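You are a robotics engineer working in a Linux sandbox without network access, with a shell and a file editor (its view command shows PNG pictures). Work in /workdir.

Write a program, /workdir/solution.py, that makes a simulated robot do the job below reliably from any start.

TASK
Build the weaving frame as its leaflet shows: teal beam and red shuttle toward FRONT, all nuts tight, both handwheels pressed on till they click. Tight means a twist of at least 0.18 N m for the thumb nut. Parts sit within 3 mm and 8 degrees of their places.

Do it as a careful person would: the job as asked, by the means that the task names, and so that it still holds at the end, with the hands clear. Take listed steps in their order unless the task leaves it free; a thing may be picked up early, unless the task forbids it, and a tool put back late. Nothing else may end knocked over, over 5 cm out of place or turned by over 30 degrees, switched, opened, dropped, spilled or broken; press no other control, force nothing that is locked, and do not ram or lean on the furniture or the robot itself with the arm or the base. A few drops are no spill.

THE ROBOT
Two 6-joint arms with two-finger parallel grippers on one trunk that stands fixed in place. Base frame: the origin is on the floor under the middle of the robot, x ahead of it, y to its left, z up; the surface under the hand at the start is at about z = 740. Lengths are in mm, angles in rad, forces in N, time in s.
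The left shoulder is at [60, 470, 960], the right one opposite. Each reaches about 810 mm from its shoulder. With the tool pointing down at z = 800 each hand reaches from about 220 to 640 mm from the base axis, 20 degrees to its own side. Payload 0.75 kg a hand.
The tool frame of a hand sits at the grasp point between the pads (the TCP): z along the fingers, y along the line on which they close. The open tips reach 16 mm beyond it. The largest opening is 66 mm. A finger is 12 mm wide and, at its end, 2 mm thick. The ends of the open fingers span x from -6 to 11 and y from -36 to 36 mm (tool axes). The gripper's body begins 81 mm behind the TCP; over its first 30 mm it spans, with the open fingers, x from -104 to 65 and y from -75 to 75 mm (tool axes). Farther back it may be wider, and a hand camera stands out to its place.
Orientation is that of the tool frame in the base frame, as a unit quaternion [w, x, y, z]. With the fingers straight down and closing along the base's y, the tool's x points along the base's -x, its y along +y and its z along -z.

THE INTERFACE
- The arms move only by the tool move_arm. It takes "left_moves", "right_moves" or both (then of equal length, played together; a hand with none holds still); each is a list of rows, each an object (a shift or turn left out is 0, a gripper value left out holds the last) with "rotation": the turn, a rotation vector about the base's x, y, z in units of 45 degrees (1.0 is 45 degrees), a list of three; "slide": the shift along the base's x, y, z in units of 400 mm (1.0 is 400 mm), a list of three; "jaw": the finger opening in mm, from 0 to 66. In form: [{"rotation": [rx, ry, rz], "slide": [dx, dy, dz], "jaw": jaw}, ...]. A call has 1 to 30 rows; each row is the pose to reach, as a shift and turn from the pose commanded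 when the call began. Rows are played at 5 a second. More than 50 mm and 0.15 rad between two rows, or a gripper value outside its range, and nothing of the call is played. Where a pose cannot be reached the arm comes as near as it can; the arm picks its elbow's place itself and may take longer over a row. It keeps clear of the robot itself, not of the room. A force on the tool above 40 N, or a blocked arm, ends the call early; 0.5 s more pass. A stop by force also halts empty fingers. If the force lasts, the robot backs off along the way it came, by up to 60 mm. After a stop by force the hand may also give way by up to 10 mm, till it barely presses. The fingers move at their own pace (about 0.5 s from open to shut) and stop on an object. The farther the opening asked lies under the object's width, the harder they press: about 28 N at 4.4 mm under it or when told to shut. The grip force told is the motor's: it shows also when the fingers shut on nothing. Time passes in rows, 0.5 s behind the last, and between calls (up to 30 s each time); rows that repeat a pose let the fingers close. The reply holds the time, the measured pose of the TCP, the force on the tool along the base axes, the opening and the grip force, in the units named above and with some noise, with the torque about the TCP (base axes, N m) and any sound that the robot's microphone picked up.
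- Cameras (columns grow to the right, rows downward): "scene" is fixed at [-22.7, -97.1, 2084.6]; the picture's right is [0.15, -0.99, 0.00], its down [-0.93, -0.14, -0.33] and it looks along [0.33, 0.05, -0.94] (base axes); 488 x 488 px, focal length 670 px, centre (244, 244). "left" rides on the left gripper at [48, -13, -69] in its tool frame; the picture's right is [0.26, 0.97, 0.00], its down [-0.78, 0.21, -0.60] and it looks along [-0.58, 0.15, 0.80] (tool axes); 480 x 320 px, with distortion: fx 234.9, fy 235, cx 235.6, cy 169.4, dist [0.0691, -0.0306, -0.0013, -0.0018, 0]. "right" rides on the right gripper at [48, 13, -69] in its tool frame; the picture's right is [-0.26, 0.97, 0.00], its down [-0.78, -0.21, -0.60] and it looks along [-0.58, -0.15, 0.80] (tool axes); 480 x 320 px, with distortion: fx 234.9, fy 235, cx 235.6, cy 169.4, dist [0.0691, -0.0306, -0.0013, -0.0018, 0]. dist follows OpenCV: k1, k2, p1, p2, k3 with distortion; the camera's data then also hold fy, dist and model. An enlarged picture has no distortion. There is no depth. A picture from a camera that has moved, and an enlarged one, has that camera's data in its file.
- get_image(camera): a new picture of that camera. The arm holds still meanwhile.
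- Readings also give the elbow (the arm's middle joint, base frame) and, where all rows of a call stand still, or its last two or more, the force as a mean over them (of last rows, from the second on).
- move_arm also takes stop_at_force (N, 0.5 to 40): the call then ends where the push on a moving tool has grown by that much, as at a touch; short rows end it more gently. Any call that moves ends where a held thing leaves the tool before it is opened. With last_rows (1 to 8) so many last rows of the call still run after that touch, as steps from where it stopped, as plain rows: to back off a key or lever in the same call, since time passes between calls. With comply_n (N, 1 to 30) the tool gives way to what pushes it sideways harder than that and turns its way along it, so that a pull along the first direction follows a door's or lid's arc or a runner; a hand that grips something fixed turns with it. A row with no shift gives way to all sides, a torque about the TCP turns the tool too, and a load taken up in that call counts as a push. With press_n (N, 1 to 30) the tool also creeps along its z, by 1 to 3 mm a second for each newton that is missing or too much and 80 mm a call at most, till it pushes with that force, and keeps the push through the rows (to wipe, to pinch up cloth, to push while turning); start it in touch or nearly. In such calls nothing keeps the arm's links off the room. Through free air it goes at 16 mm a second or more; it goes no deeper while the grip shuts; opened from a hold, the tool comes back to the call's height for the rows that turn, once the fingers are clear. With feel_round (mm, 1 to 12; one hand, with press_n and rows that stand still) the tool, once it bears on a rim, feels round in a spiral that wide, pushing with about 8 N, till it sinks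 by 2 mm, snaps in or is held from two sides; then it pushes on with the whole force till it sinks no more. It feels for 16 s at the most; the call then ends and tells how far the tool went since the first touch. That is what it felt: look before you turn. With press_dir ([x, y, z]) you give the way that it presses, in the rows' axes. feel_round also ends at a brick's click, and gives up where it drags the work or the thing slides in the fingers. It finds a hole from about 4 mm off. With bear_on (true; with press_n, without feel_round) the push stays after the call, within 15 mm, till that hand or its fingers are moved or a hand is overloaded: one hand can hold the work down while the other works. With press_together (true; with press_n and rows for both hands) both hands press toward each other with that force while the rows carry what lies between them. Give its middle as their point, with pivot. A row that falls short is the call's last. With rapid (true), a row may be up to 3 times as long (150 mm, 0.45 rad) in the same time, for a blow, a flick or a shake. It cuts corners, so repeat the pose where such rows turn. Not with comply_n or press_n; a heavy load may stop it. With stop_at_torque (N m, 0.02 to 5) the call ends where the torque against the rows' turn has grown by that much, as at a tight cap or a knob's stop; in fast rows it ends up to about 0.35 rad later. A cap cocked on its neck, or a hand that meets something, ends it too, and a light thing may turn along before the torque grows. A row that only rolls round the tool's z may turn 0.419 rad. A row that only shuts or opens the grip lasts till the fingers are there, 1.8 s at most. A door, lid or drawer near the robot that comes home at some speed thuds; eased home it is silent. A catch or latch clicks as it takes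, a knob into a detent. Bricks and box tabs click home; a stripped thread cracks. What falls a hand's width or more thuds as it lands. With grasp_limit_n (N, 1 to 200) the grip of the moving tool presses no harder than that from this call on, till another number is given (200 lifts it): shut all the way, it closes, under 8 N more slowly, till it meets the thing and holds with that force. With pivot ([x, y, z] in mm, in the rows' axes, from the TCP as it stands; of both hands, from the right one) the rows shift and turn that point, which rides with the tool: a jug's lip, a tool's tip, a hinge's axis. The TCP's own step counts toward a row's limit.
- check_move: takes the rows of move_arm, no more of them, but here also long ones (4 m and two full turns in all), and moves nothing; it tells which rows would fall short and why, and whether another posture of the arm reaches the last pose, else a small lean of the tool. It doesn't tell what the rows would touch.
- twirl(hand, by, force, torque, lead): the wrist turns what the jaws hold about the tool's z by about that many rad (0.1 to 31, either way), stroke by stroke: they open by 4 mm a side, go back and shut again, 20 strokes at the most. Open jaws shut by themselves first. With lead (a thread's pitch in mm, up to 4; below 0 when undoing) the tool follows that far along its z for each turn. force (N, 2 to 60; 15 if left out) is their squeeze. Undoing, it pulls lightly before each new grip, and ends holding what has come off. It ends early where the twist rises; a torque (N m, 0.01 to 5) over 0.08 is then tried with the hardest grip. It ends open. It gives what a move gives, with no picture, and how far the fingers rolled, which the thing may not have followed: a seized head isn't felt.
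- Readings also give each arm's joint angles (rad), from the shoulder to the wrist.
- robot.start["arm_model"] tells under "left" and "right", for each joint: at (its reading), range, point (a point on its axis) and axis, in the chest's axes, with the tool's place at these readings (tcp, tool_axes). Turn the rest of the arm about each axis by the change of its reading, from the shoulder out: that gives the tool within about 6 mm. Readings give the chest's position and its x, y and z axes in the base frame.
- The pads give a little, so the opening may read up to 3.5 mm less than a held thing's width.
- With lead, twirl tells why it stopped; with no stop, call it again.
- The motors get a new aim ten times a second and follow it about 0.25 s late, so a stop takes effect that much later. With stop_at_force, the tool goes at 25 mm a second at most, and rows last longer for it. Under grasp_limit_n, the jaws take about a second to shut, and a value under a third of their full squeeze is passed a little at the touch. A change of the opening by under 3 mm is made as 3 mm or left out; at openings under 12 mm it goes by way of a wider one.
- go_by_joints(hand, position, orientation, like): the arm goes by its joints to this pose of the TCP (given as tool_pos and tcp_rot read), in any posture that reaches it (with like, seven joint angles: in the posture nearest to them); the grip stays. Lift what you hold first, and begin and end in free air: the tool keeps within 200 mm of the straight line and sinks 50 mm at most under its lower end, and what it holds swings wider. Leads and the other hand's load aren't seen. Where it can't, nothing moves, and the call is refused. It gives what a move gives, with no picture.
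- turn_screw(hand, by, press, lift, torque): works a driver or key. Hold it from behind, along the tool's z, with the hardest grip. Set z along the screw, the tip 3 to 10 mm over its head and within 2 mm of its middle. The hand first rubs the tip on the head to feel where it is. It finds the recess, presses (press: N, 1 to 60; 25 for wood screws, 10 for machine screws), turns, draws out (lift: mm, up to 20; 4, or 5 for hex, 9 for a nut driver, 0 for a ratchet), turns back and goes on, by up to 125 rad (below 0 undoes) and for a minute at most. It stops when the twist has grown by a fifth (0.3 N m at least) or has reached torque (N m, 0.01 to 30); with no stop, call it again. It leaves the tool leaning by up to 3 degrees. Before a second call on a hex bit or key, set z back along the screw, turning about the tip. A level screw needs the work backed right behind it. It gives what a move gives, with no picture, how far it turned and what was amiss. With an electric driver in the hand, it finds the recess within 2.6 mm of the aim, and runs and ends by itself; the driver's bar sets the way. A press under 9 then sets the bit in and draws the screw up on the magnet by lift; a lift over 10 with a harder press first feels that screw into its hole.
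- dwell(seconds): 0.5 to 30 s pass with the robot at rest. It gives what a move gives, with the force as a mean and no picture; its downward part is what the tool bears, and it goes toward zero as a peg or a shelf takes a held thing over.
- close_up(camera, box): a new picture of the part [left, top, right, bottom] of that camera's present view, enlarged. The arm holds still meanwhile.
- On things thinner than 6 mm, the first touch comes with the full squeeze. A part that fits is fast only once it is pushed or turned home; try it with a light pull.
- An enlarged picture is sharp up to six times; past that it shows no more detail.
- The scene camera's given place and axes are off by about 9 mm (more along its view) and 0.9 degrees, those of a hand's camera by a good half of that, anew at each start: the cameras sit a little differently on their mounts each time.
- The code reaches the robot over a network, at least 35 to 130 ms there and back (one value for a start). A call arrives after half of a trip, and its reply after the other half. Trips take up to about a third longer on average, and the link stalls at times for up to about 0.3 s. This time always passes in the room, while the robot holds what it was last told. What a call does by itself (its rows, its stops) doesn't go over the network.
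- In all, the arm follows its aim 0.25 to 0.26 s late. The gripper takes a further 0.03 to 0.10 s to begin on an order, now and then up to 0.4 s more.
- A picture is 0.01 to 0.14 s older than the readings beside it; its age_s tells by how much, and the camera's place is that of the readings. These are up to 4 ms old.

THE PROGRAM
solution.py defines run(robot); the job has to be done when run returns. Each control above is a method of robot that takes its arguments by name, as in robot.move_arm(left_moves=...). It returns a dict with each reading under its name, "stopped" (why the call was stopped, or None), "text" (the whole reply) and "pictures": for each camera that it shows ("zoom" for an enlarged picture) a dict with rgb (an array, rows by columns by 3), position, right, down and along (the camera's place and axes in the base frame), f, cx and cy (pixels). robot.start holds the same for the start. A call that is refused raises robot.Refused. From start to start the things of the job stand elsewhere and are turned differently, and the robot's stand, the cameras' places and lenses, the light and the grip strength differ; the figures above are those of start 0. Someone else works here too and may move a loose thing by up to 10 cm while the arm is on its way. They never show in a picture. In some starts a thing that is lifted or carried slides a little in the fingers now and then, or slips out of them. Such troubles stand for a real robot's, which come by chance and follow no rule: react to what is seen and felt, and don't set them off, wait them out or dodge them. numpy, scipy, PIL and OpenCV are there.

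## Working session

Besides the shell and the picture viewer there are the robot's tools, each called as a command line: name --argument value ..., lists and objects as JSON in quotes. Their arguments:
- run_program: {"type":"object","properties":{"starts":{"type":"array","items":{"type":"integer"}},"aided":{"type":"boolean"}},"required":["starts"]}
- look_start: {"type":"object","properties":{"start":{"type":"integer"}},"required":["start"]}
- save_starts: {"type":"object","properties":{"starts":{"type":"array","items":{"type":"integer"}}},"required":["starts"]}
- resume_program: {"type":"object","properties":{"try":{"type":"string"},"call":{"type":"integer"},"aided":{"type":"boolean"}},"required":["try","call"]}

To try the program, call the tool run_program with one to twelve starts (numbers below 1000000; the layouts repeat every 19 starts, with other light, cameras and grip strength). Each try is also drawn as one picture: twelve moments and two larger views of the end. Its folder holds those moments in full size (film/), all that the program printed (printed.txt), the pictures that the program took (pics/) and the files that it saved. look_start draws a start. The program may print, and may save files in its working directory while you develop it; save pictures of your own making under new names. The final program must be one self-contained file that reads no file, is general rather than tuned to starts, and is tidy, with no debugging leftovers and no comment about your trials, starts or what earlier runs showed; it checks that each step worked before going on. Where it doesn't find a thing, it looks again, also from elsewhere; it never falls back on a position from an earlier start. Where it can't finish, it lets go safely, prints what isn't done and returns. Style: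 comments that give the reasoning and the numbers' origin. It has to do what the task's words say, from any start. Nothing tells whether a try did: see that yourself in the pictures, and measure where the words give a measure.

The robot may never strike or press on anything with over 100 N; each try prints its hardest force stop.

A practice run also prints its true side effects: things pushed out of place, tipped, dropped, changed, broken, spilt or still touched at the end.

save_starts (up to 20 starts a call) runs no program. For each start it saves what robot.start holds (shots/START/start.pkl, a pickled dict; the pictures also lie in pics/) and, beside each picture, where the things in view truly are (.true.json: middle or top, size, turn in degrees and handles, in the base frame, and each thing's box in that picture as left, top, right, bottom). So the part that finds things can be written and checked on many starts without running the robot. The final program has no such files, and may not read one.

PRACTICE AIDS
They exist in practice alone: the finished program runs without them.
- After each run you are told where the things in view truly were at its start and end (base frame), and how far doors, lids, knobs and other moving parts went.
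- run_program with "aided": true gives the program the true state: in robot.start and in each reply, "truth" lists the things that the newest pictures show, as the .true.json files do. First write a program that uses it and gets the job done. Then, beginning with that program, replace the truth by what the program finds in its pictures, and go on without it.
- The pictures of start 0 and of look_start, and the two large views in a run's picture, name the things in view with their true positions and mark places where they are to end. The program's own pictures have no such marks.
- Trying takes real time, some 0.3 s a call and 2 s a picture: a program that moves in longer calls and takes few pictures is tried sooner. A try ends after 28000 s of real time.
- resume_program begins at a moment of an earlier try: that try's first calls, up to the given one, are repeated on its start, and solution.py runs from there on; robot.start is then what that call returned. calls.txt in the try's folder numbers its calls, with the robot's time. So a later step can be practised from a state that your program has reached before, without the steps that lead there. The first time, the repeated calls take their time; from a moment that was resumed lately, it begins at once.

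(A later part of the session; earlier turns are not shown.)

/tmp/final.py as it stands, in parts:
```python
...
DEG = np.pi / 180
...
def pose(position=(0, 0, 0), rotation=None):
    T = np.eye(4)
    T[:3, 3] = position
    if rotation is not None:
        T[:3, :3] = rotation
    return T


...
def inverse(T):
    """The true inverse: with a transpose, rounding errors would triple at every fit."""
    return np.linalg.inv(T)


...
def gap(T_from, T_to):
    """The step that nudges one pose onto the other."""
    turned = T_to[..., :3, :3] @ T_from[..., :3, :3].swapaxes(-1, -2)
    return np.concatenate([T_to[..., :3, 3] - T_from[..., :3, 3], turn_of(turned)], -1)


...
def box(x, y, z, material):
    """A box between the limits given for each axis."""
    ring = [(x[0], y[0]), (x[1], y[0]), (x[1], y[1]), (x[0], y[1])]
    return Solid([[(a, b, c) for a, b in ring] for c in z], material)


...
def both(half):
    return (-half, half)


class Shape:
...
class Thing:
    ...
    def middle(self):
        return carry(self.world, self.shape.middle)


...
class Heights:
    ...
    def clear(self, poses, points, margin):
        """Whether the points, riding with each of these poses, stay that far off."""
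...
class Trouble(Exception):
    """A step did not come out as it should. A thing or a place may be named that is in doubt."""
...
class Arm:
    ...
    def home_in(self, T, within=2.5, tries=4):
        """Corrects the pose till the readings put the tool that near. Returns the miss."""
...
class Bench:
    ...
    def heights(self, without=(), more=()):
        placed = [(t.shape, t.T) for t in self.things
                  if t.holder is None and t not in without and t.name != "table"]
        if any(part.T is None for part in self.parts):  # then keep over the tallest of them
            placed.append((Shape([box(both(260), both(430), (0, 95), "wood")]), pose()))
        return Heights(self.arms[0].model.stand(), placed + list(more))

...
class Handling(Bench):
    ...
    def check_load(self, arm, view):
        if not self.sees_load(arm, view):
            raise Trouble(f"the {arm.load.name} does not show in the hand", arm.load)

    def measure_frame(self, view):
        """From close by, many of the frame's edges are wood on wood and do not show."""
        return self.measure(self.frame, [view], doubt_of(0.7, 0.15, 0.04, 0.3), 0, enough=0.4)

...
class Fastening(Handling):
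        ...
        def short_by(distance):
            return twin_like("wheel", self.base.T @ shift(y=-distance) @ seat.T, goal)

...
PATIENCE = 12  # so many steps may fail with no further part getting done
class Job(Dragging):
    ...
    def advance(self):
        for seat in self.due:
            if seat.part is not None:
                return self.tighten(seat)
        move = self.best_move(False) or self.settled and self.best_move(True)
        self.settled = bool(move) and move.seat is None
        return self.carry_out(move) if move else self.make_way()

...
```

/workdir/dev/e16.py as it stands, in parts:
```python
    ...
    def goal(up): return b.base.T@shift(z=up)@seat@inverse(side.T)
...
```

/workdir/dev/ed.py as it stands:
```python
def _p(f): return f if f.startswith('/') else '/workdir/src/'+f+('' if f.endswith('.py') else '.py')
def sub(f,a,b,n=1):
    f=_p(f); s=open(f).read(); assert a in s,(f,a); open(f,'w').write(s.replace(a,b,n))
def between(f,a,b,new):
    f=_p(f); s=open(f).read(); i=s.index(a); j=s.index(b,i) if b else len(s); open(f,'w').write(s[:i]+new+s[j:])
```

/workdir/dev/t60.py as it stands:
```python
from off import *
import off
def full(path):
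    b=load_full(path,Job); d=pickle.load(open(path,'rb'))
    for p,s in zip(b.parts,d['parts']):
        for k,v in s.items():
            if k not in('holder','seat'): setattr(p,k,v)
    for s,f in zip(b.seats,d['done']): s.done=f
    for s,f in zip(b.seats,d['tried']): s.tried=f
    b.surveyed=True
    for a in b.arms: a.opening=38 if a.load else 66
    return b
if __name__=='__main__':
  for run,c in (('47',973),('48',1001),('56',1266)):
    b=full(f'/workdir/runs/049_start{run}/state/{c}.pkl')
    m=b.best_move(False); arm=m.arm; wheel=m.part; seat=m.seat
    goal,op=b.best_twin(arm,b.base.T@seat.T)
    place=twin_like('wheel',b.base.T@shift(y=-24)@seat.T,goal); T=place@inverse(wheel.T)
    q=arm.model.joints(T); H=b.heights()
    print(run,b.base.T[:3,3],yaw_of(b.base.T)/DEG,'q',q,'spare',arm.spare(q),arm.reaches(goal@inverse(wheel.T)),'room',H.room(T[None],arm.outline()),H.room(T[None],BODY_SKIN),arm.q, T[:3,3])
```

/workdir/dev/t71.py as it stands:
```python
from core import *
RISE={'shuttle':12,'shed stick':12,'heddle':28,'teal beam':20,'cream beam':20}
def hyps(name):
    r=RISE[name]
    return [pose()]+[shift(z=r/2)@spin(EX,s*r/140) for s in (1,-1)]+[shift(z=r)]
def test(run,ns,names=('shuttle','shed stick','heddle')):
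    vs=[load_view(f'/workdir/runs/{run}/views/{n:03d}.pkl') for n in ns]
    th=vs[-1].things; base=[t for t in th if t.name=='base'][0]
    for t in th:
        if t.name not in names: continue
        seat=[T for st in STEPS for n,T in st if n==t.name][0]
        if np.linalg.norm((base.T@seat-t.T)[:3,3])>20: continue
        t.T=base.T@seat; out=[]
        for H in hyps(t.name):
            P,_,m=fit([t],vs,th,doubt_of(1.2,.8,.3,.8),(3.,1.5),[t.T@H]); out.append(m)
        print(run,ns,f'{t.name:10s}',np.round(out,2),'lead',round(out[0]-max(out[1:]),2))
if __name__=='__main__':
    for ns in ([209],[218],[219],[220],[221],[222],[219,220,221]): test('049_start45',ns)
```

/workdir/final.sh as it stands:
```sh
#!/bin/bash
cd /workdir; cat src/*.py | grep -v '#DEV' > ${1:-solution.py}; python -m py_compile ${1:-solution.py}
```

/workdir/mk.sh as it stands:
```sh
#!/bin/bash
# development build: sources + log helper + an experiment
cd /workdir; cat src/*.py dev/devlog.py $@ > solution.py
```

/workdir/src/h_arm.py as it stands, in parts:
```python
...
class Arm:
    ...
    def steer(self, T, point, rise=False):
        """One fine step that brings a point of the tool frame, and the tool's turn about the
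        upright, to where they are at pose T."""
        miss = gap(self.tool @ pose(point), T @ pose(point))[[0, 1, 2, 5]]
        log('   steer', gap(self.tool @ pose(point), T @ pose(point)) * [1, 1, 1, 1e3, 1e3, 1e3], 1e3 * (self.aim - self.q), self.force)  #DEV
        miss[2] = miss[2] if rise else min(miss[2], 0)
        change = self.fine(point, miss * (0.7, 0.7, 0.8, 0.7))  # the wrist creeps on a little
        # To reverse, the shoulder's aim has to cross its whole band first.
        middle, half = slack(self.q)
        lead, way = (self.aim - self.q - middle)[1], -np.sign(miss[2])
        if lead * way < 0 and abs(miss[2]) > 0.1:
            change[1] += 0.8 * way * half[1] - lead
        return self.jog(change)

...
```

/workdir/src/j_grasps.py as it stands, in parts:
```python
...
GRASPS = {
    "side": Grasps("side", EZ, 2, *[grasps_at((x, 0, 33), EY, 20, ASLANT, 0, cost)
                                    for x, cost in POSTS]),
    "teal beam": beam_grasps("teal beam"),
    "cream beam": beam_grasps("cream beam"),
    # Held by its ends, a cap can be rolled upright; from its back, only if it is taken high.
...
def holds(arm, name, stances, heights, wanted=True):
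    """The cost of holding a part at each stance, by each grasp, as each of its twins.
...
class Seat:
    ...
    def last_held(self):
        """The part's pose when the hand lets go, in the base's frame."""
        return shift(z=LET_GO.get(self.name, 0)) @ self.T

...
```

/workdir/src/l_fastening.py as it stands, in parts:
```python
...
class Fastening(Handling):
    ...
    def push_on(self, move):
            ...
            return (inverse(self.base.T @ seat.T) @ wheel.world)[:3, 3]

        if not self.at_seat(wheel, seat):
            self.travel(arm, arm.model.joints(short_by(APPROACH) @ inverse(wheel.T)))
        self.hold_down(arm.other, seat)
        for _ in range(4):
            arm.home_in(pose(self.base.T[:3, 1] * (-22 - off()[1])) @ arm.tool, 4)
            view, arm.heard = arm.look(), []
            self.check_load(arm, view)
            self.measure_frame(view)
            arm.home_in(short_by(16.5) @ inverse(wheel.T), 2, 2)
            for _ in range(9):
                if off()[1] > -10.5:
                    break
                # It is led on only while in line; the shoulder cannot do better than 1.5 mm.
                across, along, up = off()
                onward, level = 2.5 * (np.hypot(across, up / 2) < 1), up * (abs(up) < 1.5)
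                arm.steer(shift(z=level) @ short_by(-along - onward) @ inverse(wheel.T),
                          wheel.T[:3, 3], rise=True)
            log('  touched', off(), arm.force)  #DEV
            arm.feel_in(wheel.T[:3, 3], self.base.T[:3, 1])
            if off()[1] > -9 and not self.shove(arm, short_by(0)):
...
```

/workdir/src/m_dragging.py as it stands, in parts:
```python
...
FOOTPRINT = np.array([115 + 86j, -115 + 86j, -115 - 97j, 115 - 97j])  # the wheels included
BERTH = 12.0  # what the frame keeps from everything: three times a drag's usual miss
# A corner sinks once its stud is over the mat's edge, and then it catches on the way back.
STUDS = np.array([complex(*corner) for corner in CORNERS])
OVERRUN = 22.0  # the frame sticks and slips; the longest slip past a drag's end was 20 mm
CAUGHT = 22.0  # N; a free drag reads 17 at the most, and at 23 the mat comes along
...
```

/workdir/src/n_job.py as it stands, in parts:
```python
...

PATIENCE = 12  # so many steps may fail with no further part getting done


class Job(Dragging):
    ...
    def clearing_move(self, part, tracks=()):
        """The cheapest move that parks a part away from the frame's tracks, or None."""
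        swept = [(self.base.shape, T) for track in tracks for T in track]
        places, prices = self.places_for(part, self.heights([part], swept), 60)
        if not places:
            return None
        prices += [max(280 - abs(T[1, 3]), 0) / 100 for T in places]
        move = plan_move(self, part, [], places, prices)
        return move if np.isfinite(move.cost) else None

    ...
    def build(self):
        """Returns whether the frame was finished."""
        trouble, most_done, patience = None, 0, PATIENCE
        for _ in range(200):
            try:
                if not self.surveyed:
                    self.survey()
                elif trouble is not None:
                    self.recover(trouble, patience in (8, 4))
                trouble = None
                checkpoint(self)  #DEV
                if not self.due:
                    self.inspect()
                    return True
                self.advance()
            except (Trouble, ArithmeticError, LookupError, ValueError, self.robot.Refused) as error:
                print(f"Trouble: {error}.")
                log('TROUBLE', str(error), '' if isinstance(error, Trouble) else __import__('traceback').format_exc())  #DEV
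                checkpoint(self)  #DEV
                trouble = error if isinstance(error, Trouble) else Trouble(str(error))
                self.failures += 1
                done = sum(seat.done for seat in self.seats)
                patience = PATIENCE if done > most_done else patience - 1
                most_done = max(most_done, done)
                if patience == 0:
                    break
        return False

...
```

```bash
cd /workdir; cp -r src dev/src_bak11; cat > /tmp/x.py <<'EOF'
from ed import *
sub('m_dragging','''BERTH = 12.0  # what the frame keeps from everything: three times a drag's usual miss
''','''BERTH = 12.0  # what the frame keeps from everything: three times a drag's usual miss
# What is cleared out of its way is parked beyond this, so that it is not in the way again.
SWEPT = Shape([box(both(124), (-106, 95), (0, 60), "board")])
''')
sub('n_job','swept = [(self.base.shape, T) for track','swept = [(SWEPT, T) for track')
sub('h_arm','''        upright, to where they are at pose T."""
        miss = gap(self.tool @ pose(point), T @ pose(point))[[0, 1, 2, 5]]
''','''        upright, to where they are at pose T."""
        if np.linalg.norm(self.force) > 25:  # friction and a light touch read 15 N at the most
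            raise Trouble(f"the {self.name} hand presses on something", self.load)
        miss = gap(self.tool @ pose(point), T @ pose(point))[[0, 1, 2, 5]]
''')
sub('l_fastening','''            self.check_load(arm, view)
            self.measure_frame(view)
            arm.home_in(short_by(16.5)''','''            self.check_load(arm, view)
            self.measure_frame(view)
            # Within 25 degrees of level, the wrist can no longer steer the hand's heading.
            if (short_by(0) @ inverse(wheel.T))[2, 2] > -np.sin(25 * DEG):
                raise Trouble("the wheel has turned too far in the fingers", wheel)
            arm.home_in(short_by(16.5)''')
sub('n_job','''PATIENCE = 12  # so many steps may fail with no further part getting done
''','''PATIENCE = 12  # so many steps may fail with no further part getting done
DETOUR = 9  # so many steps on end may serve to clear, drag and relay; more go in a circle
''')
sub('n_job','''        trouble, most_done, patience = None, 0, PATIENCE
        for _ in range(200):
''','''        trouble, most_done, patience, idle = None, 0, PATIENCE, 0
        for _ in range(110):  # three times what the job takes when nothing goes wrong
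''')
sub('n_job','''                self.advance()
            except (''','''                due = self.due
                self.advance()
                idle = idle + 1 if self.due == due else 0
                if idle > DETOUR:
                    raise Trouble("the work makes no headway")
            except (''')
sub('n_job','''                self.failures += 1
''','''                self.failures, idle = self.failures + 1, 0
''')
EOF
cd dev; PYTHONPATH=. python /tmp/x.py; cd ..; diff -r src dev/src_bak11; ./mk.sh; cat dev/off.py | head -60; grep -c "" runs/070_start13[7-9]/printed.txt; for r in 137 139 141 142 143 144 145 146 147 138; do ls runs/070_start$r/state | wc -l; done
```

```text
diff -r src/h_arm.py dev/src_bak11/h_arm.py
269,270d268
<         if np.linalg.norm(self.force) > 25:  # friction and a light touch read 15 N at the most
<             raise Trouble(f"the {self.name} hand presses on something", self.load)
diff -r src/l_fastening.py dev/src_bak11/l_fastening.py
208,210d207
<             # Within 25 degrees of level, the wrist can no longer steer the hand's heading.
<             if (short_by(0) @ inverse(wheel.T))[2, 2] > -np.sin(25 * DEG):
<                 raise Trouble("the wheel has turned too far in the fingers", wheel)
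diff -r src/m_dragging.py dev/src_bak11/m_dragging.py
16,17d15
< # What is cleared out of its way is parked beyond this, so that it is not in the way again.
< SWEPT = Shape([box(both(124), (-106, 95), (0, 60), "board")])
diff -r src/n_job.py dev/src_bak11/n_job.py
7d6
< DETOUR = 9  # so many steps on end may serve to clear, drag and relay; more go in a circle
71c70
<         swept = [(SWEPT, T) for track in tracks for T in track]
---
>         swept = [(self.base.shape, T) for track in tracks for T in track]
256,257c255,256
<         trouble, most_done, patience, idle = None, 0, PATIENCE, 0
<         for _ in range(110):  # three times what the job takes when nothing goes wrong
---
>         trouble, most_done, patience = None, 0, PATIENCE
>         for _ in range(200):
268d266
<                 due = self.due
270,272d267
<                 idle = idle + 1 if self.due == due else 0
<                 if idle > DETOUR:
<                     raise Trouble("the work makes no headway")
278c273
<                 self.failures, idle = self.failures + 1, 0
---
>                 self.failures += 1
from core import *
class FakeRobot:
    start={}
def load_bench(path,cls=None,dxy=(0,0)):
    d=pickle.load(open(path,'rb')); cls=cls or Bench
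    r=FakeRobot(); r.start={'pictures':{'scene':None}}
    for n in ('left','right'):
        r.start.update({n+'_joint angles':list(np.insert(REST,2,0)),n+'_tcp_rot':[0,0,1,0],n+'_tool_pos':[0,0,0],n+'_width':66,n+'_ft_force':[0,0,0],n+'_wrist_torque':[0,0,0]})
    b=cls(r)
    for a,s in zip(b.arms,d['arms']):
        a.model.__dict__.update(s['model']); a.model.first_stand=shift(-dxy[0],-dxy[1])@a.model.first_stand; a.q=REST.copy(); a.aim=a.q.copy()
    for p,s in zip(b.parts,d['parts']): p.T=s['T']
    return b
STATES={0:'021_start0/state/44',7:'021_start7/state/44',13:'021_start13/state/44',8:'012_start8/state/44',1:'023_start20/state/44',2:'023_start21/state/44',3:'023_start22/state/44',4:'023_start23/state/46',5:'023_start24/state/44',6:'023_start25/state/44',9:'023_start28/state/44',10:'023_start29/state/46'}
def layout(k,cls=None):
    fake={15:(5,(0,50)),18:(13,(-100,0)),12:(2,(0,50)),17:(10,(-50,0)),16:(3,(-50,50))}
    k,d=fake.get(k,(k,(0,0)))
    return load_bench(f'/workdir/runs/{STATES[k]}.pkl',cls,d)
def load_full(path,cls):
    b=load_bench(path,cls); d=pickle.load(open(path,'rb'))
    for a,s in zip(b.arms,d['arms']): a.q=s['q']; a.bias=s['bias']
    for p,s in zip(b.parts,d['parts']):
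        if s['holder']: p.holder=[a for a in b.arms if a.name==s['holder']][0]; p.holder.load=p
        if s['seat'] is not None: p.seat=b.seats[s['seat']]; p.seat.part=p
    return b
runs/070_start137/printed.txt:1
runs/070_start138/printed.txt:8
runs/070_start139/printed.txt:9
27
49
32
27
31
30
33
34
34
48
```

```bash
cd /workdir/dev; cat > /tmp/t.py <<'EOF'
from t60 import *
import time
for c in (335,357):
    b=full(f'/workdir/runs/070_start140/state/{c}.pkl')
    got=[]
    b.carry_out=lambda m: got.append(('move',m.part.name,m.arm.name,m.part.middle.round(),m.goal[:3,3].round() if m.seat is None else 'seat'))
    b.drag=lambda *a: got.append(('drag',a[-1][-1][:2,3]))
    t=time.time(); b.advance(); print(c,got,time.time()-t)
    # follow on: put the part there and plan again
    for k in range(4):
        got.clear()
        def co(m):
            got.append(('move',m.part.name,m.arm.name,m.part.middle.round(),m.goal[:3,3].round() if m.seat is None else 'seat'))
            if m.seat is None: m.part.T=m.goal
        b.carry_out=co
        b.advance(); print('   ',got)
        if got[0][0]=='drag' or got[0][-1] is 'seat': break
seat=[s for s in b.seats if s.name=='wheel'][0]
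g=GRASPS['wheel']; 
tools=seat.last_held@g.twins@g.poses[:,None]
cost=holds(None,'wheel',[b.base.T@seat.last_held],b.heights(b.loose),seat.grasps)[0]
print(np.unique(tools[...,2,2][np.isfinite(cost)].round(2)))
EOF
PYTHONPATH=. python -W ignore /tmp/t.py 2>&1 | grep -v "^ *PLAN" | cut -c1-220 | tail -30; grep -n "wheel" ../src/j_grasps.py
```

```text
Traceback (most recent call last):
  File "/tmp/t.py", line 1, in <module>
    from t60 import *
  File "/workdir/dev/t60.py", line 1, in <module>
    from off import *
  File "/workdir/dev/off.py", line 1, in <module>
    from core import *
  File "/workdir/dev/core.py", line 3, in <module>
    for f in sorted(glob.glob('/workdir/src/*.py')): exec(compile(open(f).read(),f,'exec'))
                                                     ~~~~^^^^^^^^^^^^^^^^^^^^^^^^^^^^^^^^^^
  File "/workdir/src/a_geometry.py", line 5, in <module>
    import cv2
ModuleNotFoundError: No module named 'cv2'
77:    "wheel": Grasps("wheel", EY, 72, grasps_at((0, -1, -2), EX, 39.8, range(-90, 91, 15))),
145:APPROACH = 24.0  # a wheel starts so far short of its seat; its bore meets the stub at 12.5
152:    [("wheel", shift(x, WHEEL_Y, AXLE_Z)) for x in both(BEAM_X)],
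166:    "wheel": [(ON_SIDE, 0.5), (ON_OTHER_SIDE, 0.5)],
185:        """Which grasps will do: a nut is turned about the tool's own axis, and a wheel is
190:        return (poses[:, 1, 2] > 0.2) | (self.name != "wheel")
211:    # Beams and slats can only go back to their holders; a wheel may, if a cradle is empty.
213:              if name != "wheel" or heights.under(np.array([place]), 1.0)[0] < 20]
214:    costs = [1.0 if name == "wheel" else 4.0] * len(places)
264:        if name == "wheel" and seats:
```

```bash
cd /workdir/dev; echo $PYTHONPATH; cp /tmp/t.py t71.py; python -W ignore t71.py 2>&1 | grep -v "^ *PLAN" | cut -c1-220 | tail -30; sed -n 180,192p ../src/j_grasps.py
```

```text
335 [('move', 'nut', 'left', array([-125.,  146.,    8.]), array([-75., 245.,   0.]))] 2.505479097366333
    [('move', 'nut', 'left', array([-125.,  146.,    8.]), array([-75., 245.,   0.]))]
    [('drag', array([-11.89084814, 104.62278306]))]
357 [('move', 'nut', 'left', array([-23., 249.,   9.]), array([-75., 245.,   0.]))] 2.447730541229248
    [('move', 'nut', 'left', array([-23., 249.,   9.]), array([-75., 245.,   0.]))]
    [('drag', array([-11.89084814, 104.62278306]))]
[-0.97 -0.96 -0.95 -0.93 -0.91 -0.88 -0.87 -0.86 -0.85 -0.84 -0.81 -0.78 -0.75 -0.71 -0.7  -0.68 -0.66 -0.64 -0.61]
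        """The part's pose when the hand lets go, in the base's frame."""
        return shift(z=LET_GO.get(self.name, 0)) @ self.T

    @property
    def grasps(self):
        """Which grasps will do: a nut is turned about the tool's own axis, and a wheel is
        pushed from behind."""
        poses = GRASPS[self.name].poses
        if self.name == "nut":
            return np.arange(len(poses)) == len(poses) - 1
        return (poses[:, 1, 2] > 0.2) | (self.name != "wheel")
```

```bash
cd /workdir; ./final.sh /tmp/final.py; python dev/unused.py /tmp/final.py; awk 'length>104' /tmp/final.py; wc -l /tmp/final.py; grep -n "#" /tmp/final.py | grep -v "# =====" | sed -E 's/^([0-9]+):[^#]*#/\1 #/' 
```

```text
unused ['_', 'run']
undefined {'refusal'}
3596 /tmp/final.py
10 # Poses. Lengths are in mm; angles are in rad unless a name or comment says degrees.
85 # Shapes. Every thing is a set of convex solids, which serve to predict the edges in a
86 # picture, to tell what hides what, and to keep the hands clear.
89 # Colours of upward faces, read from pictures whose colour cast was taken out on the mat.
137 # The corners stand out as far as the facets fall short of the circle.
152 # Facets that meet at under 35 degrees stand for a round surface: no crease shows.
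168 # its place in the frame, once it is there
169 # the number of the grasp by which it was last taken
180 # The kit's sizes were measured in close pictures. The mat's frame has its origin in the
181 # middle of the mat's top, with x away from the robot; the base's x points away from FRONT.
186 # x, half width, floor
266 # The fingers, measured in the hands' own pictures: x along the tip, y outward from the
267 # gripping face, z along the tool. Their faces toe in by 0.1 rad, so they hold by the tips.
281 # The arms' geometry, from robot.start["arm_model"] and the cameras' data.
284 # the left one; the right is its mirror image
286 # left camera in its tool frame
390 # After the first round, poses that disagree with the rest lose their say.
399 # What the fitted model leaves over: 0.3 mm and 0.1 degrees.
403 # Measuring in pictures: the edges that the shapes predict are looked for across
404 # themselves, and poses are shifted until both agree. Poses are in the mat's frame.
408 # keeps the grain of dark pixels out of their logarithm
418 # How far a material's chroma may stray; the last entry is for an unknown background.
440 # to some cameras, grey looks blue
445 # the hands and their loads at that moment, as (thing, pose)
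518 # Marks are spread evenly over all edges in a row, so that short facets get their share.
531 # px between the samples of a profile
572 # One ray tells whether the edge is hidden, and one to either side what it divides.
587 # px per mm
605 # Sheen and deep shade make a colour paler.
610 # Light falls from above, so an upward face is brighter than an upright one. Where the
611 # colours differ, they tell more than the brightness does, which shade may reverse.
619 # Edges between like surfaces often fail to show, and count less.
634 # Neighbouring points share their errors, so each counts as 0.7 px and 0.3 mm.
720 # Where the cameras are. The mat's printed grid (10 mm, every fifth line bold) gives a hand
721 # camera's true pose; the fingers in its picture give its seat on the gripper.
787 # lines under 4.5 px apart run together
927 # Only the outlines of the fingers' straight ends are known exactly.
932 # The fingers are the darkest thing in view: try all seats for the strongest contrast.
953 # Keeping clear: a height map of all that stands about, and points that outline a hand.
971 # The gripper behind the fingers: rail and motor, an idle camera on a bracket, the camera in
972 # use (13 mm to either side) and the wrist, in the tool frame.
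989 # x on the mat, and ahead of the robot with 30 mm to spare
990 # the near corner of its tall part, with 30 mm to spare
1002 # The leaflet leans back from 30 mm behind the mat; a cloth lies off its left end.
1005 # A cupboard stands by the table's right end, and the arms' plate before its front.
1041 # Every fifth point weeds out most poses at a fifth of the cost.
1049 # Searching the pictures for a part: its colour tells where to try, its edges decide.
1054 # For each kind: how many there are, the colour to look for, and the ways it can lie.
1067 # The places that the mat's rack and cradles have for parts; they are tried first.
1101 # the table is as dark where it is shaded, but yellower
1103 # Brightness counts against the mat's: shade takes much away, a gleam adds little.
1135 # The yellow cloth, off the mat's left end, would pass for brass.
1140 # Over the mat, anything that is not blue is worth a try; beside it, all is pale wood.
1243 # the agreement from which a part counts as seen; wrong poses reach about 0.4
1244 # from here on, a fit needs no second thoughts
1245 # How a fit may have gone wrong, as moves in the part's own frame. Along a side the slots repeat.
1246 # A cap is nearly a plain block, and may lie on its back or lean on something.
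1275 # a gleam may leave too little colour to tell its heading
1284 # A second go, from where the first ended, catches parts that were only half met.
1295 # A fit may have strayed along the line of sight; then other views give it the lie.
1299 # A sliver at a picture's border fits nearly anything.
1311 # Moving an arm. Paths are lists of joint readings, one for each row of move_arm.
1314 # The arm model's ranges, less room for slack and zero errors; these limits also keep elbow and
1315 # wrist from going straight, where the controller loses its way.
1318 # The controller keeps the hand 29 mm off the edge (x, z) of the arms' plate, by check_move.
1321 # N m for each rad that a joint's aim leads, from the forces read with the hand held fast.
1323 # N; the frame slides at 9
1326 # In some postures an arm is a millimetre or two off its calibration.
1350 # in the robot's frame, till the mat is found
1352 # what has taken the camera's colour cast out, view by view
1354 # whether the robot has told that the thing last gripped is gone
1355 # what the last picture added to the calibration, for moves near by
1357 # the robot does not tell it, so it is reckoned
1360 # The robot lists a dummy third joint. Its angles come in steps of 1.5 mrad; the
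1361 # tool's place comes in steps of 0.1 mm, and refines them.
1497 # An arm that has been pushed away may stand more than a row's length off its aim.
1500 # Near full stretch, the controller falls behind its rows.
1505 # A joint that has come along freely is at its band's edge; that corrects the reckoning.
1575 # friction and a light touch read 15 N at the most
1579 # the wrist creeps on a little
1580 # To reverse, the shoulder's aim has to cross its whole band first.
1592 # The soft arm would only bend, were it not led on against the load's friction.
1639 # The camera's given pose is finer than the joint readings, which are rounded.
1644 # then it may be half a cell off
1664 # The bench: what is known of the room, getting about in it, and looking at things.
1667 # the tool pointing down, its camera on the robot's side
1668 # folded beside the mat, hand high
1669 # where it may hide a part
1670 # the table's 740 and the mat's 9; the calibration refines it
1682 # each one changes what is tried next
1691 # then keep over the tallest of them
1712 # The ends may be tighter than the way between them, and straight up is always out.
1731 # this one may be in its way
1749 # clear of the fingers
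1782 # The first view takes in a corner of the mat, which tells the bold squares apart.
1799 # Headings and leans differ, so that each joint's error shows.
1845 # Both ends should be in the picture, and clear of the fingers.
1897 # Seen from above only, a cap's height and which way up it lies are in doubt.
1922 # The ways to hold each part, and which of them an arm can use at a given place.
1925 # between the fingertips, 3 mm short of their ends
1926 # so far off a grasp, the fingers are clear of the part
1929 # How far each finger opens beyond the part, the margin that it then keeps from other things,
1930 # and the cost of that. Costs count in about a half of what it takes to move a part once.
1947 # The gripper's body must keep off the part itself, too.
1974 # For turning, a nut lies along the wrist's last joint, in the middle of the pads: near their
1975 # edge it is squeezed out as the twist grows.
1977 # A side is held by one of the posts between its slots.
1984 # Held by its ends, a cap can be rolled upright; from its back, only if it is taken high.
1989 # At the end of the reach, the leaning fingers get at its nearer upper edge.
2014 # A nearly stretched arm steers poorly; keeping the elbow bent costs only 8 mm of reach.
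2045 # The tool leans by 57 degrees at the most, and its closing line by 33.
2058 # The leaflet's steps, and planning how a part gets to its seat.
2061 # a beam's stubs, 12 mm thick, lie on the floors of their slots
2064 # a wheel starts so far short of its seat; its bore meets the stub at 12.5
2076 # How far above their seats parts are planned to be let go. A nut slips on its stud's tip by
2077 # some 2.5 mm before the thread takes. The sticks are put right down, but there a finger that
2078 # opens leans on the heddle, which the plan would not allow.
2080 # How a part can be set down on the mat for a while, and at what cost.
2094 # a nut has to be tight as well
2095 # whether a slat was taken anew, and felt to be between the sides
2130 # Beams and slats can only go back to their holders; a wheel may, if a cradle is empty.
2166 # A cap that cannot be had otherwise is taken askew: across it, the fingers turn it as they shut.
2173 # by arm, grasp and twin; by arm, stance and grasp
2178 # A relay may go on by any grasp; otherwise only those count that can be had now.
2204 # Taking parts, setting them down and putting them in.
2207 # from afar; a frame that is off along its long edges reaches 0.5
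2208 # N upward; in free air the reading stays within 4 N
2209 # The heights over its seat at which a part can catch on the frame: on the studs' tips, on
2210 # the sides' tops with its shoulders, and on the rims of its slots.
2213 # A part that stays lower than this, even when rubbed about, is past its catches: it binds, or a
2214 # finger bears on something. Let go, it drops. Lifted, a side would take the frame up with it.
2216 # A slat's middle hangs so far below its ends, and has 1 mm of play between the sides. If it is
2217 # off by more, a shoulder goes down the slot and stays on its floor.
2219 # with only one end down, the hand may be as little as 2 mm too high
2221 # Degrees by which a load may have swung about the tool's axes. A nut's tilt hardly shows, and its
2222 # weight has no lever to swing it. A slat lies flat between the pads.
2231 # shift along it, rise, tilt
2267 # round
2278 # added costs of the grasps that have failed
2279 # how often each part or seat has been in doubt
2280 # places on the mat that have seemed odd
2281 # the arm, the seat and the frame's pose wherever a part did not go in
2282 # places on the frame where it could not be taken
2350 # An unlikely pose has to agree with the pictures clearly better than a likely one.
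2430 # In deep shade the mat is no longer blue, but it does not turn warm.
2436 # mm², two fifths of a nut
2463 # On the frame a slat shows poorly, but the fingers tell whether it is there.
2475 # The tips may come down on the shuttle's yarn, which is 4.5 mm thicker than its wood.
2508 # the first stroke has to be long enough to start the thread
2519 # how far the arm has fallen behind; friction alone accounts for up to 8 mm
2561 # The cameras differ by half a millimetre; the frame brings them to agree.
2568 # Against the frame, the fit of a slat strays to other long edges. So it counts only
2569 # from the side, only for how the slat has slipped, and only if it is a good one.
2611 # 20 mm off its seat, an end would leave its slot
2619 # Held fast both ways, it is between the sides, and only a finger bears on something.
2625 # both ends have come down
2639 # A nut sinks too little to be felt, and what is jammed only needs a small shake.
2658 # The hand and its load may hide nearly all of the frame.
2670 # with both ends in their slots, it cannot go astray
2680 # What the cameras cannot tell is found by trying to the side, spread evenly.
2689 # down to here, nothing is in its way
2692 # A long part that keeps catching with one end is put in by feel alone.
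2696 # A cap that stays 6 mm high is taken to stand on its tongue, the first three times. A
2697 # slat may have swung unseen; let go, it settles, and can be taken anew.
2708 # Its long edges agree in part even when it is perched; so those poses compete.
2727 # the frame itself may have been moved
2744 # it is felt for where it was left
2748 # Tightening the nuts and pressing the wheels on.
2751 # the last joint rolls so far to either side
2752 # a nut was seen to sink 0.86 mm in a stroke of 5.4 rad
2753 # N m beyond the joints' friction: a third over the 0.18 asked for. The fingers slip over the
2754 # nut's flats at about 0.45, which bounds the twist.
2756 # Where a hand can hold the frame down against a push on the rear wheel, in the base's frame,
2757 # and at what cost; from the far side's top there is less leverage against tipping.
2762 # N; with the push that it takes up, it stays well under the robot's stop at 40
2777 # The other hand has yet to come 25 mm nearer.
2799 # The robot takes an arm for blocked once its aim leads by some 90 mm, and most wheels
2800 # go home at 18 N. That limits how soft an arm may be toward a wheel's seat.
2808 # The nut is 3 mm off the last joint's axis; the wrist leans to make up for that.
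2853 # Gleaming brass may look too near; then it is enough that it will not turn again.
2915 # beyond its seat, the frame is sliding
2950 # Within 25 degrees of level, the wrist can no longer steer the hand's heading.
2957 # It is led on only while in line; the shoulder cannot do better than 1.5 mm.
2981 # Sliding the frame. Some seats lie beyond either arm, the far nuts nearly always, so a
2982 # hand takes the frame by a side and draws it over the mat. Here places on the mat are
2983 # complex numbers, and a pose is a place and a heading of length one.
2986 # places along a side
2987 # the lever of the base's friction against turning
2988 # the grip holds 0.6 N m and the frame drags with 9 N; two thirds are used
2990 # the arm is soft: its aim has to be so far ahead before the frame follows
2991 # from the shoulder, with the elbow still well bent
2992 # the wheels included
2993 # what the frame keeps from everything: three times a drag's usual miss
2994 # What is cleared out of its way is parked beyond this, so that it is not in the way again.
2996 # A corner sinks once its stud is over the mat's edge, and then it catches on the way back.
2998 # the frame sticks and slips; the longest slip past a drag's end was 20 mm
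2999 # N; a free drag reads 17 at the most, and at 23 the mat comes along
3000 # What a seat that comes within reach is worth, and what it costs to get there.
3051 # Each obstacle is a few points, marked with a bit: the first for all that is fixed.
3124 # the other hand, leaning, reaches 100 mm farther
3160 # With the tool upright, the plate keeps a hand's aim some 235 mm ahead of the robot.
3165 # The next drag shuns the handles that have just failed. A corner that has sunk can
3166 # be lifted back only from near by.
3171 # Where the frame has less than its berth already, it at least comes no nearer.
3263 # The aim is led on by whatever is missing to the next mark.
3268 # less the friction that this adds
3271 # Drawn back after an overrun, it might catch on the mat's edge and take the mat along.
3275 # It is neither lifted nor pressed down, unless it sticks at the mat's edge.
3296 # The job: the leaflet's steps in their order, and carrying on when one goes wrong.
3299 # so many steps may fail with no further part getting done
3300 # so many steps on end may serve to clear, drag and relay; more go in a circle
3307 # whether the frame stands where it is to stand for the next part
3373 # should the move fail, another is tried
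3417 # A drag ends some 4 mm and 2 degrees off its plan.
3441 # A part that seems out of reach may lie otherwise than it is taken to.
3468 # deep on its studs, it would take the frame up with it
3511 # a new grasp may do better
3512 # what lies on the frame is apt to shift
3520 # A wheel counts only once it has been heard to click, a slat once it was felt to sit.
3547 # three times what the job takes when nothing goes wrong
```

```bash
cd /workdir; cat > /tmp/x.py <<'EOF'
from ed import *
sub('l_fastening','# a nut was seen to sink 0.86 mm in a stroke of 5.4 rad','# a nut sinks 0.86 mm in a stroke of 5.4 rad')
sub('m_dragging',"# the frame sticks and slips; the longest slip past a drag's end was 20 mm","# the frame sticks and slips, by up to 20 mm past a drag's end")
EOF
cd dev; PYTHONPATH=.:$PYTHONPATH python /tmp/x.py; cd ..; ./final.sh; python dev/unused.py solution.py; awk 'length>104' solution.py; grep -n -i -E "trial|start [0-9]|earlier run|batch|debug|log\(|checkpoint|open\(|pickle|truth|DEV|TODO" solution.py | grep -v "np.log" ; grep -n "print(" solution.py; head -12 solution.py; sed -n 3540,3596p solution.py; cp solution.py dev/final_071.py
```

```text
unused ['_', 'run']
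undefined {'refusal'}
878:        trials, bins = np.arange(-span, span + 1e-9, step), int(3.2 / width)
880:        for swing in best[0] + trials:
881:            angle = np.arctan2(aside - swing * ahead, down - (best[1] + trials)[:, None] * ahead)
882:            slot = ((angle + 1.6) / width).astype(int) + bins * np.arange(len(trials))[:, None]
883:            counts = np.bincount(slot.ravel(), np.tile(weight, len(trials)), bins * len(trials))
884:            counts = counts.reshape(len(trials), bins)
887:        best = best + trials[list(np.unravel_index(np.argmax(sharpness), (len(trials),) * 2))]
1116:    trials = np.array([nudge(T, np.r_[0, 0, 0, a, b, 0]) @ pose(-middle)
1118:    points = SKINS[name] @ trials[:, :3, :3].swapaxes(1, 2) + trials[:, None, :3, 3]
1120:    tipped = np.linalg.norm(gap(trials, T)[:, 3:], axis=1)
1122:    return shift(z=lifts[best]) @ trials[best]
3563:                print(f"Trouble: {error}.")
3580:                    print(f"Trouble: {error}.")
3596:    print("The weaving frame is built." if finished else f"Not done: {undone}.")
import collections
import itertools
import re

import cv2
import numpy as np
from scipy.spatial.transform import Rotation

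# ======================================================================================
# Poses. Lengths are in mm; angles are in rad unless a name or comment says degrees.
# ======================================================================================

        for seat in self.seats:
            if not self.sits(seat.part, seat, views):
                self.confirm(None, seat.part, seat)

    def build(self):
        """Returns whether the frame was finished."""
        trouble, most_done, patience, idle = None, 0, PATIENCE, 0
        for _ in range(110):  # three times what the job takes when nothing goes wrong
            try:
                if not self.surveyed:
                    self.survey()
                elif trouble is not None:
                    self.recover(trouble, patience in (8, 4))
                trouble = None
                if not self.due:
                    self.inspect()
                    return True
                due = self.due
                self.advance()
                idle = idle + 1 if self.due == due else 0
                if idle > DETOUR:
                    raise Trouble("the work makes no headway")
            except (Trouble, ArithmeticError, LookupError, ValueError, self.robot.Refused) as error:
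                print(f"Trouble: {error}.")
                trouble = error if isinstance(error, Trouble) else Trouble(str(error))
                self.failures, idle = self.failures + 1, 0
                done = sum(seat.done for seat in self.seats)
                patience = PATIENCE if done > most_done else patience - 1
                most_done = max(most_done, done)
                if patience == 0:
                    break
        return False

    def stand_down(self):
        """Sets down whatever the hands hold, and takes them away from the work."""
        for arm in sorted(self.arms, key=lambda arm: arm.load is not None):
            for step in (self.withdraw, self.put_down, self.rest):
                try:
                    step(arm)
                except Trouble as error:
                    print(f"Trouble: {error}.")

    def put_down(self, arm):
        if arm.load is not None:
            move = self.clearing_move(arm.load)
            if move is None:
                raise Trouble(f"there is no place to set the {arm.load.name} down")
            self.park(move)


def run(robot):
    job = Job(robot)
    job.unfold()
    finished = job.build()
    job.stand_down()
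    undone = ", ".join(seat.name for seat in job.seats if not seat.done) or "the last check"
    print("The weaving frame is built." if finished else f"Not done: {undone}.")
```

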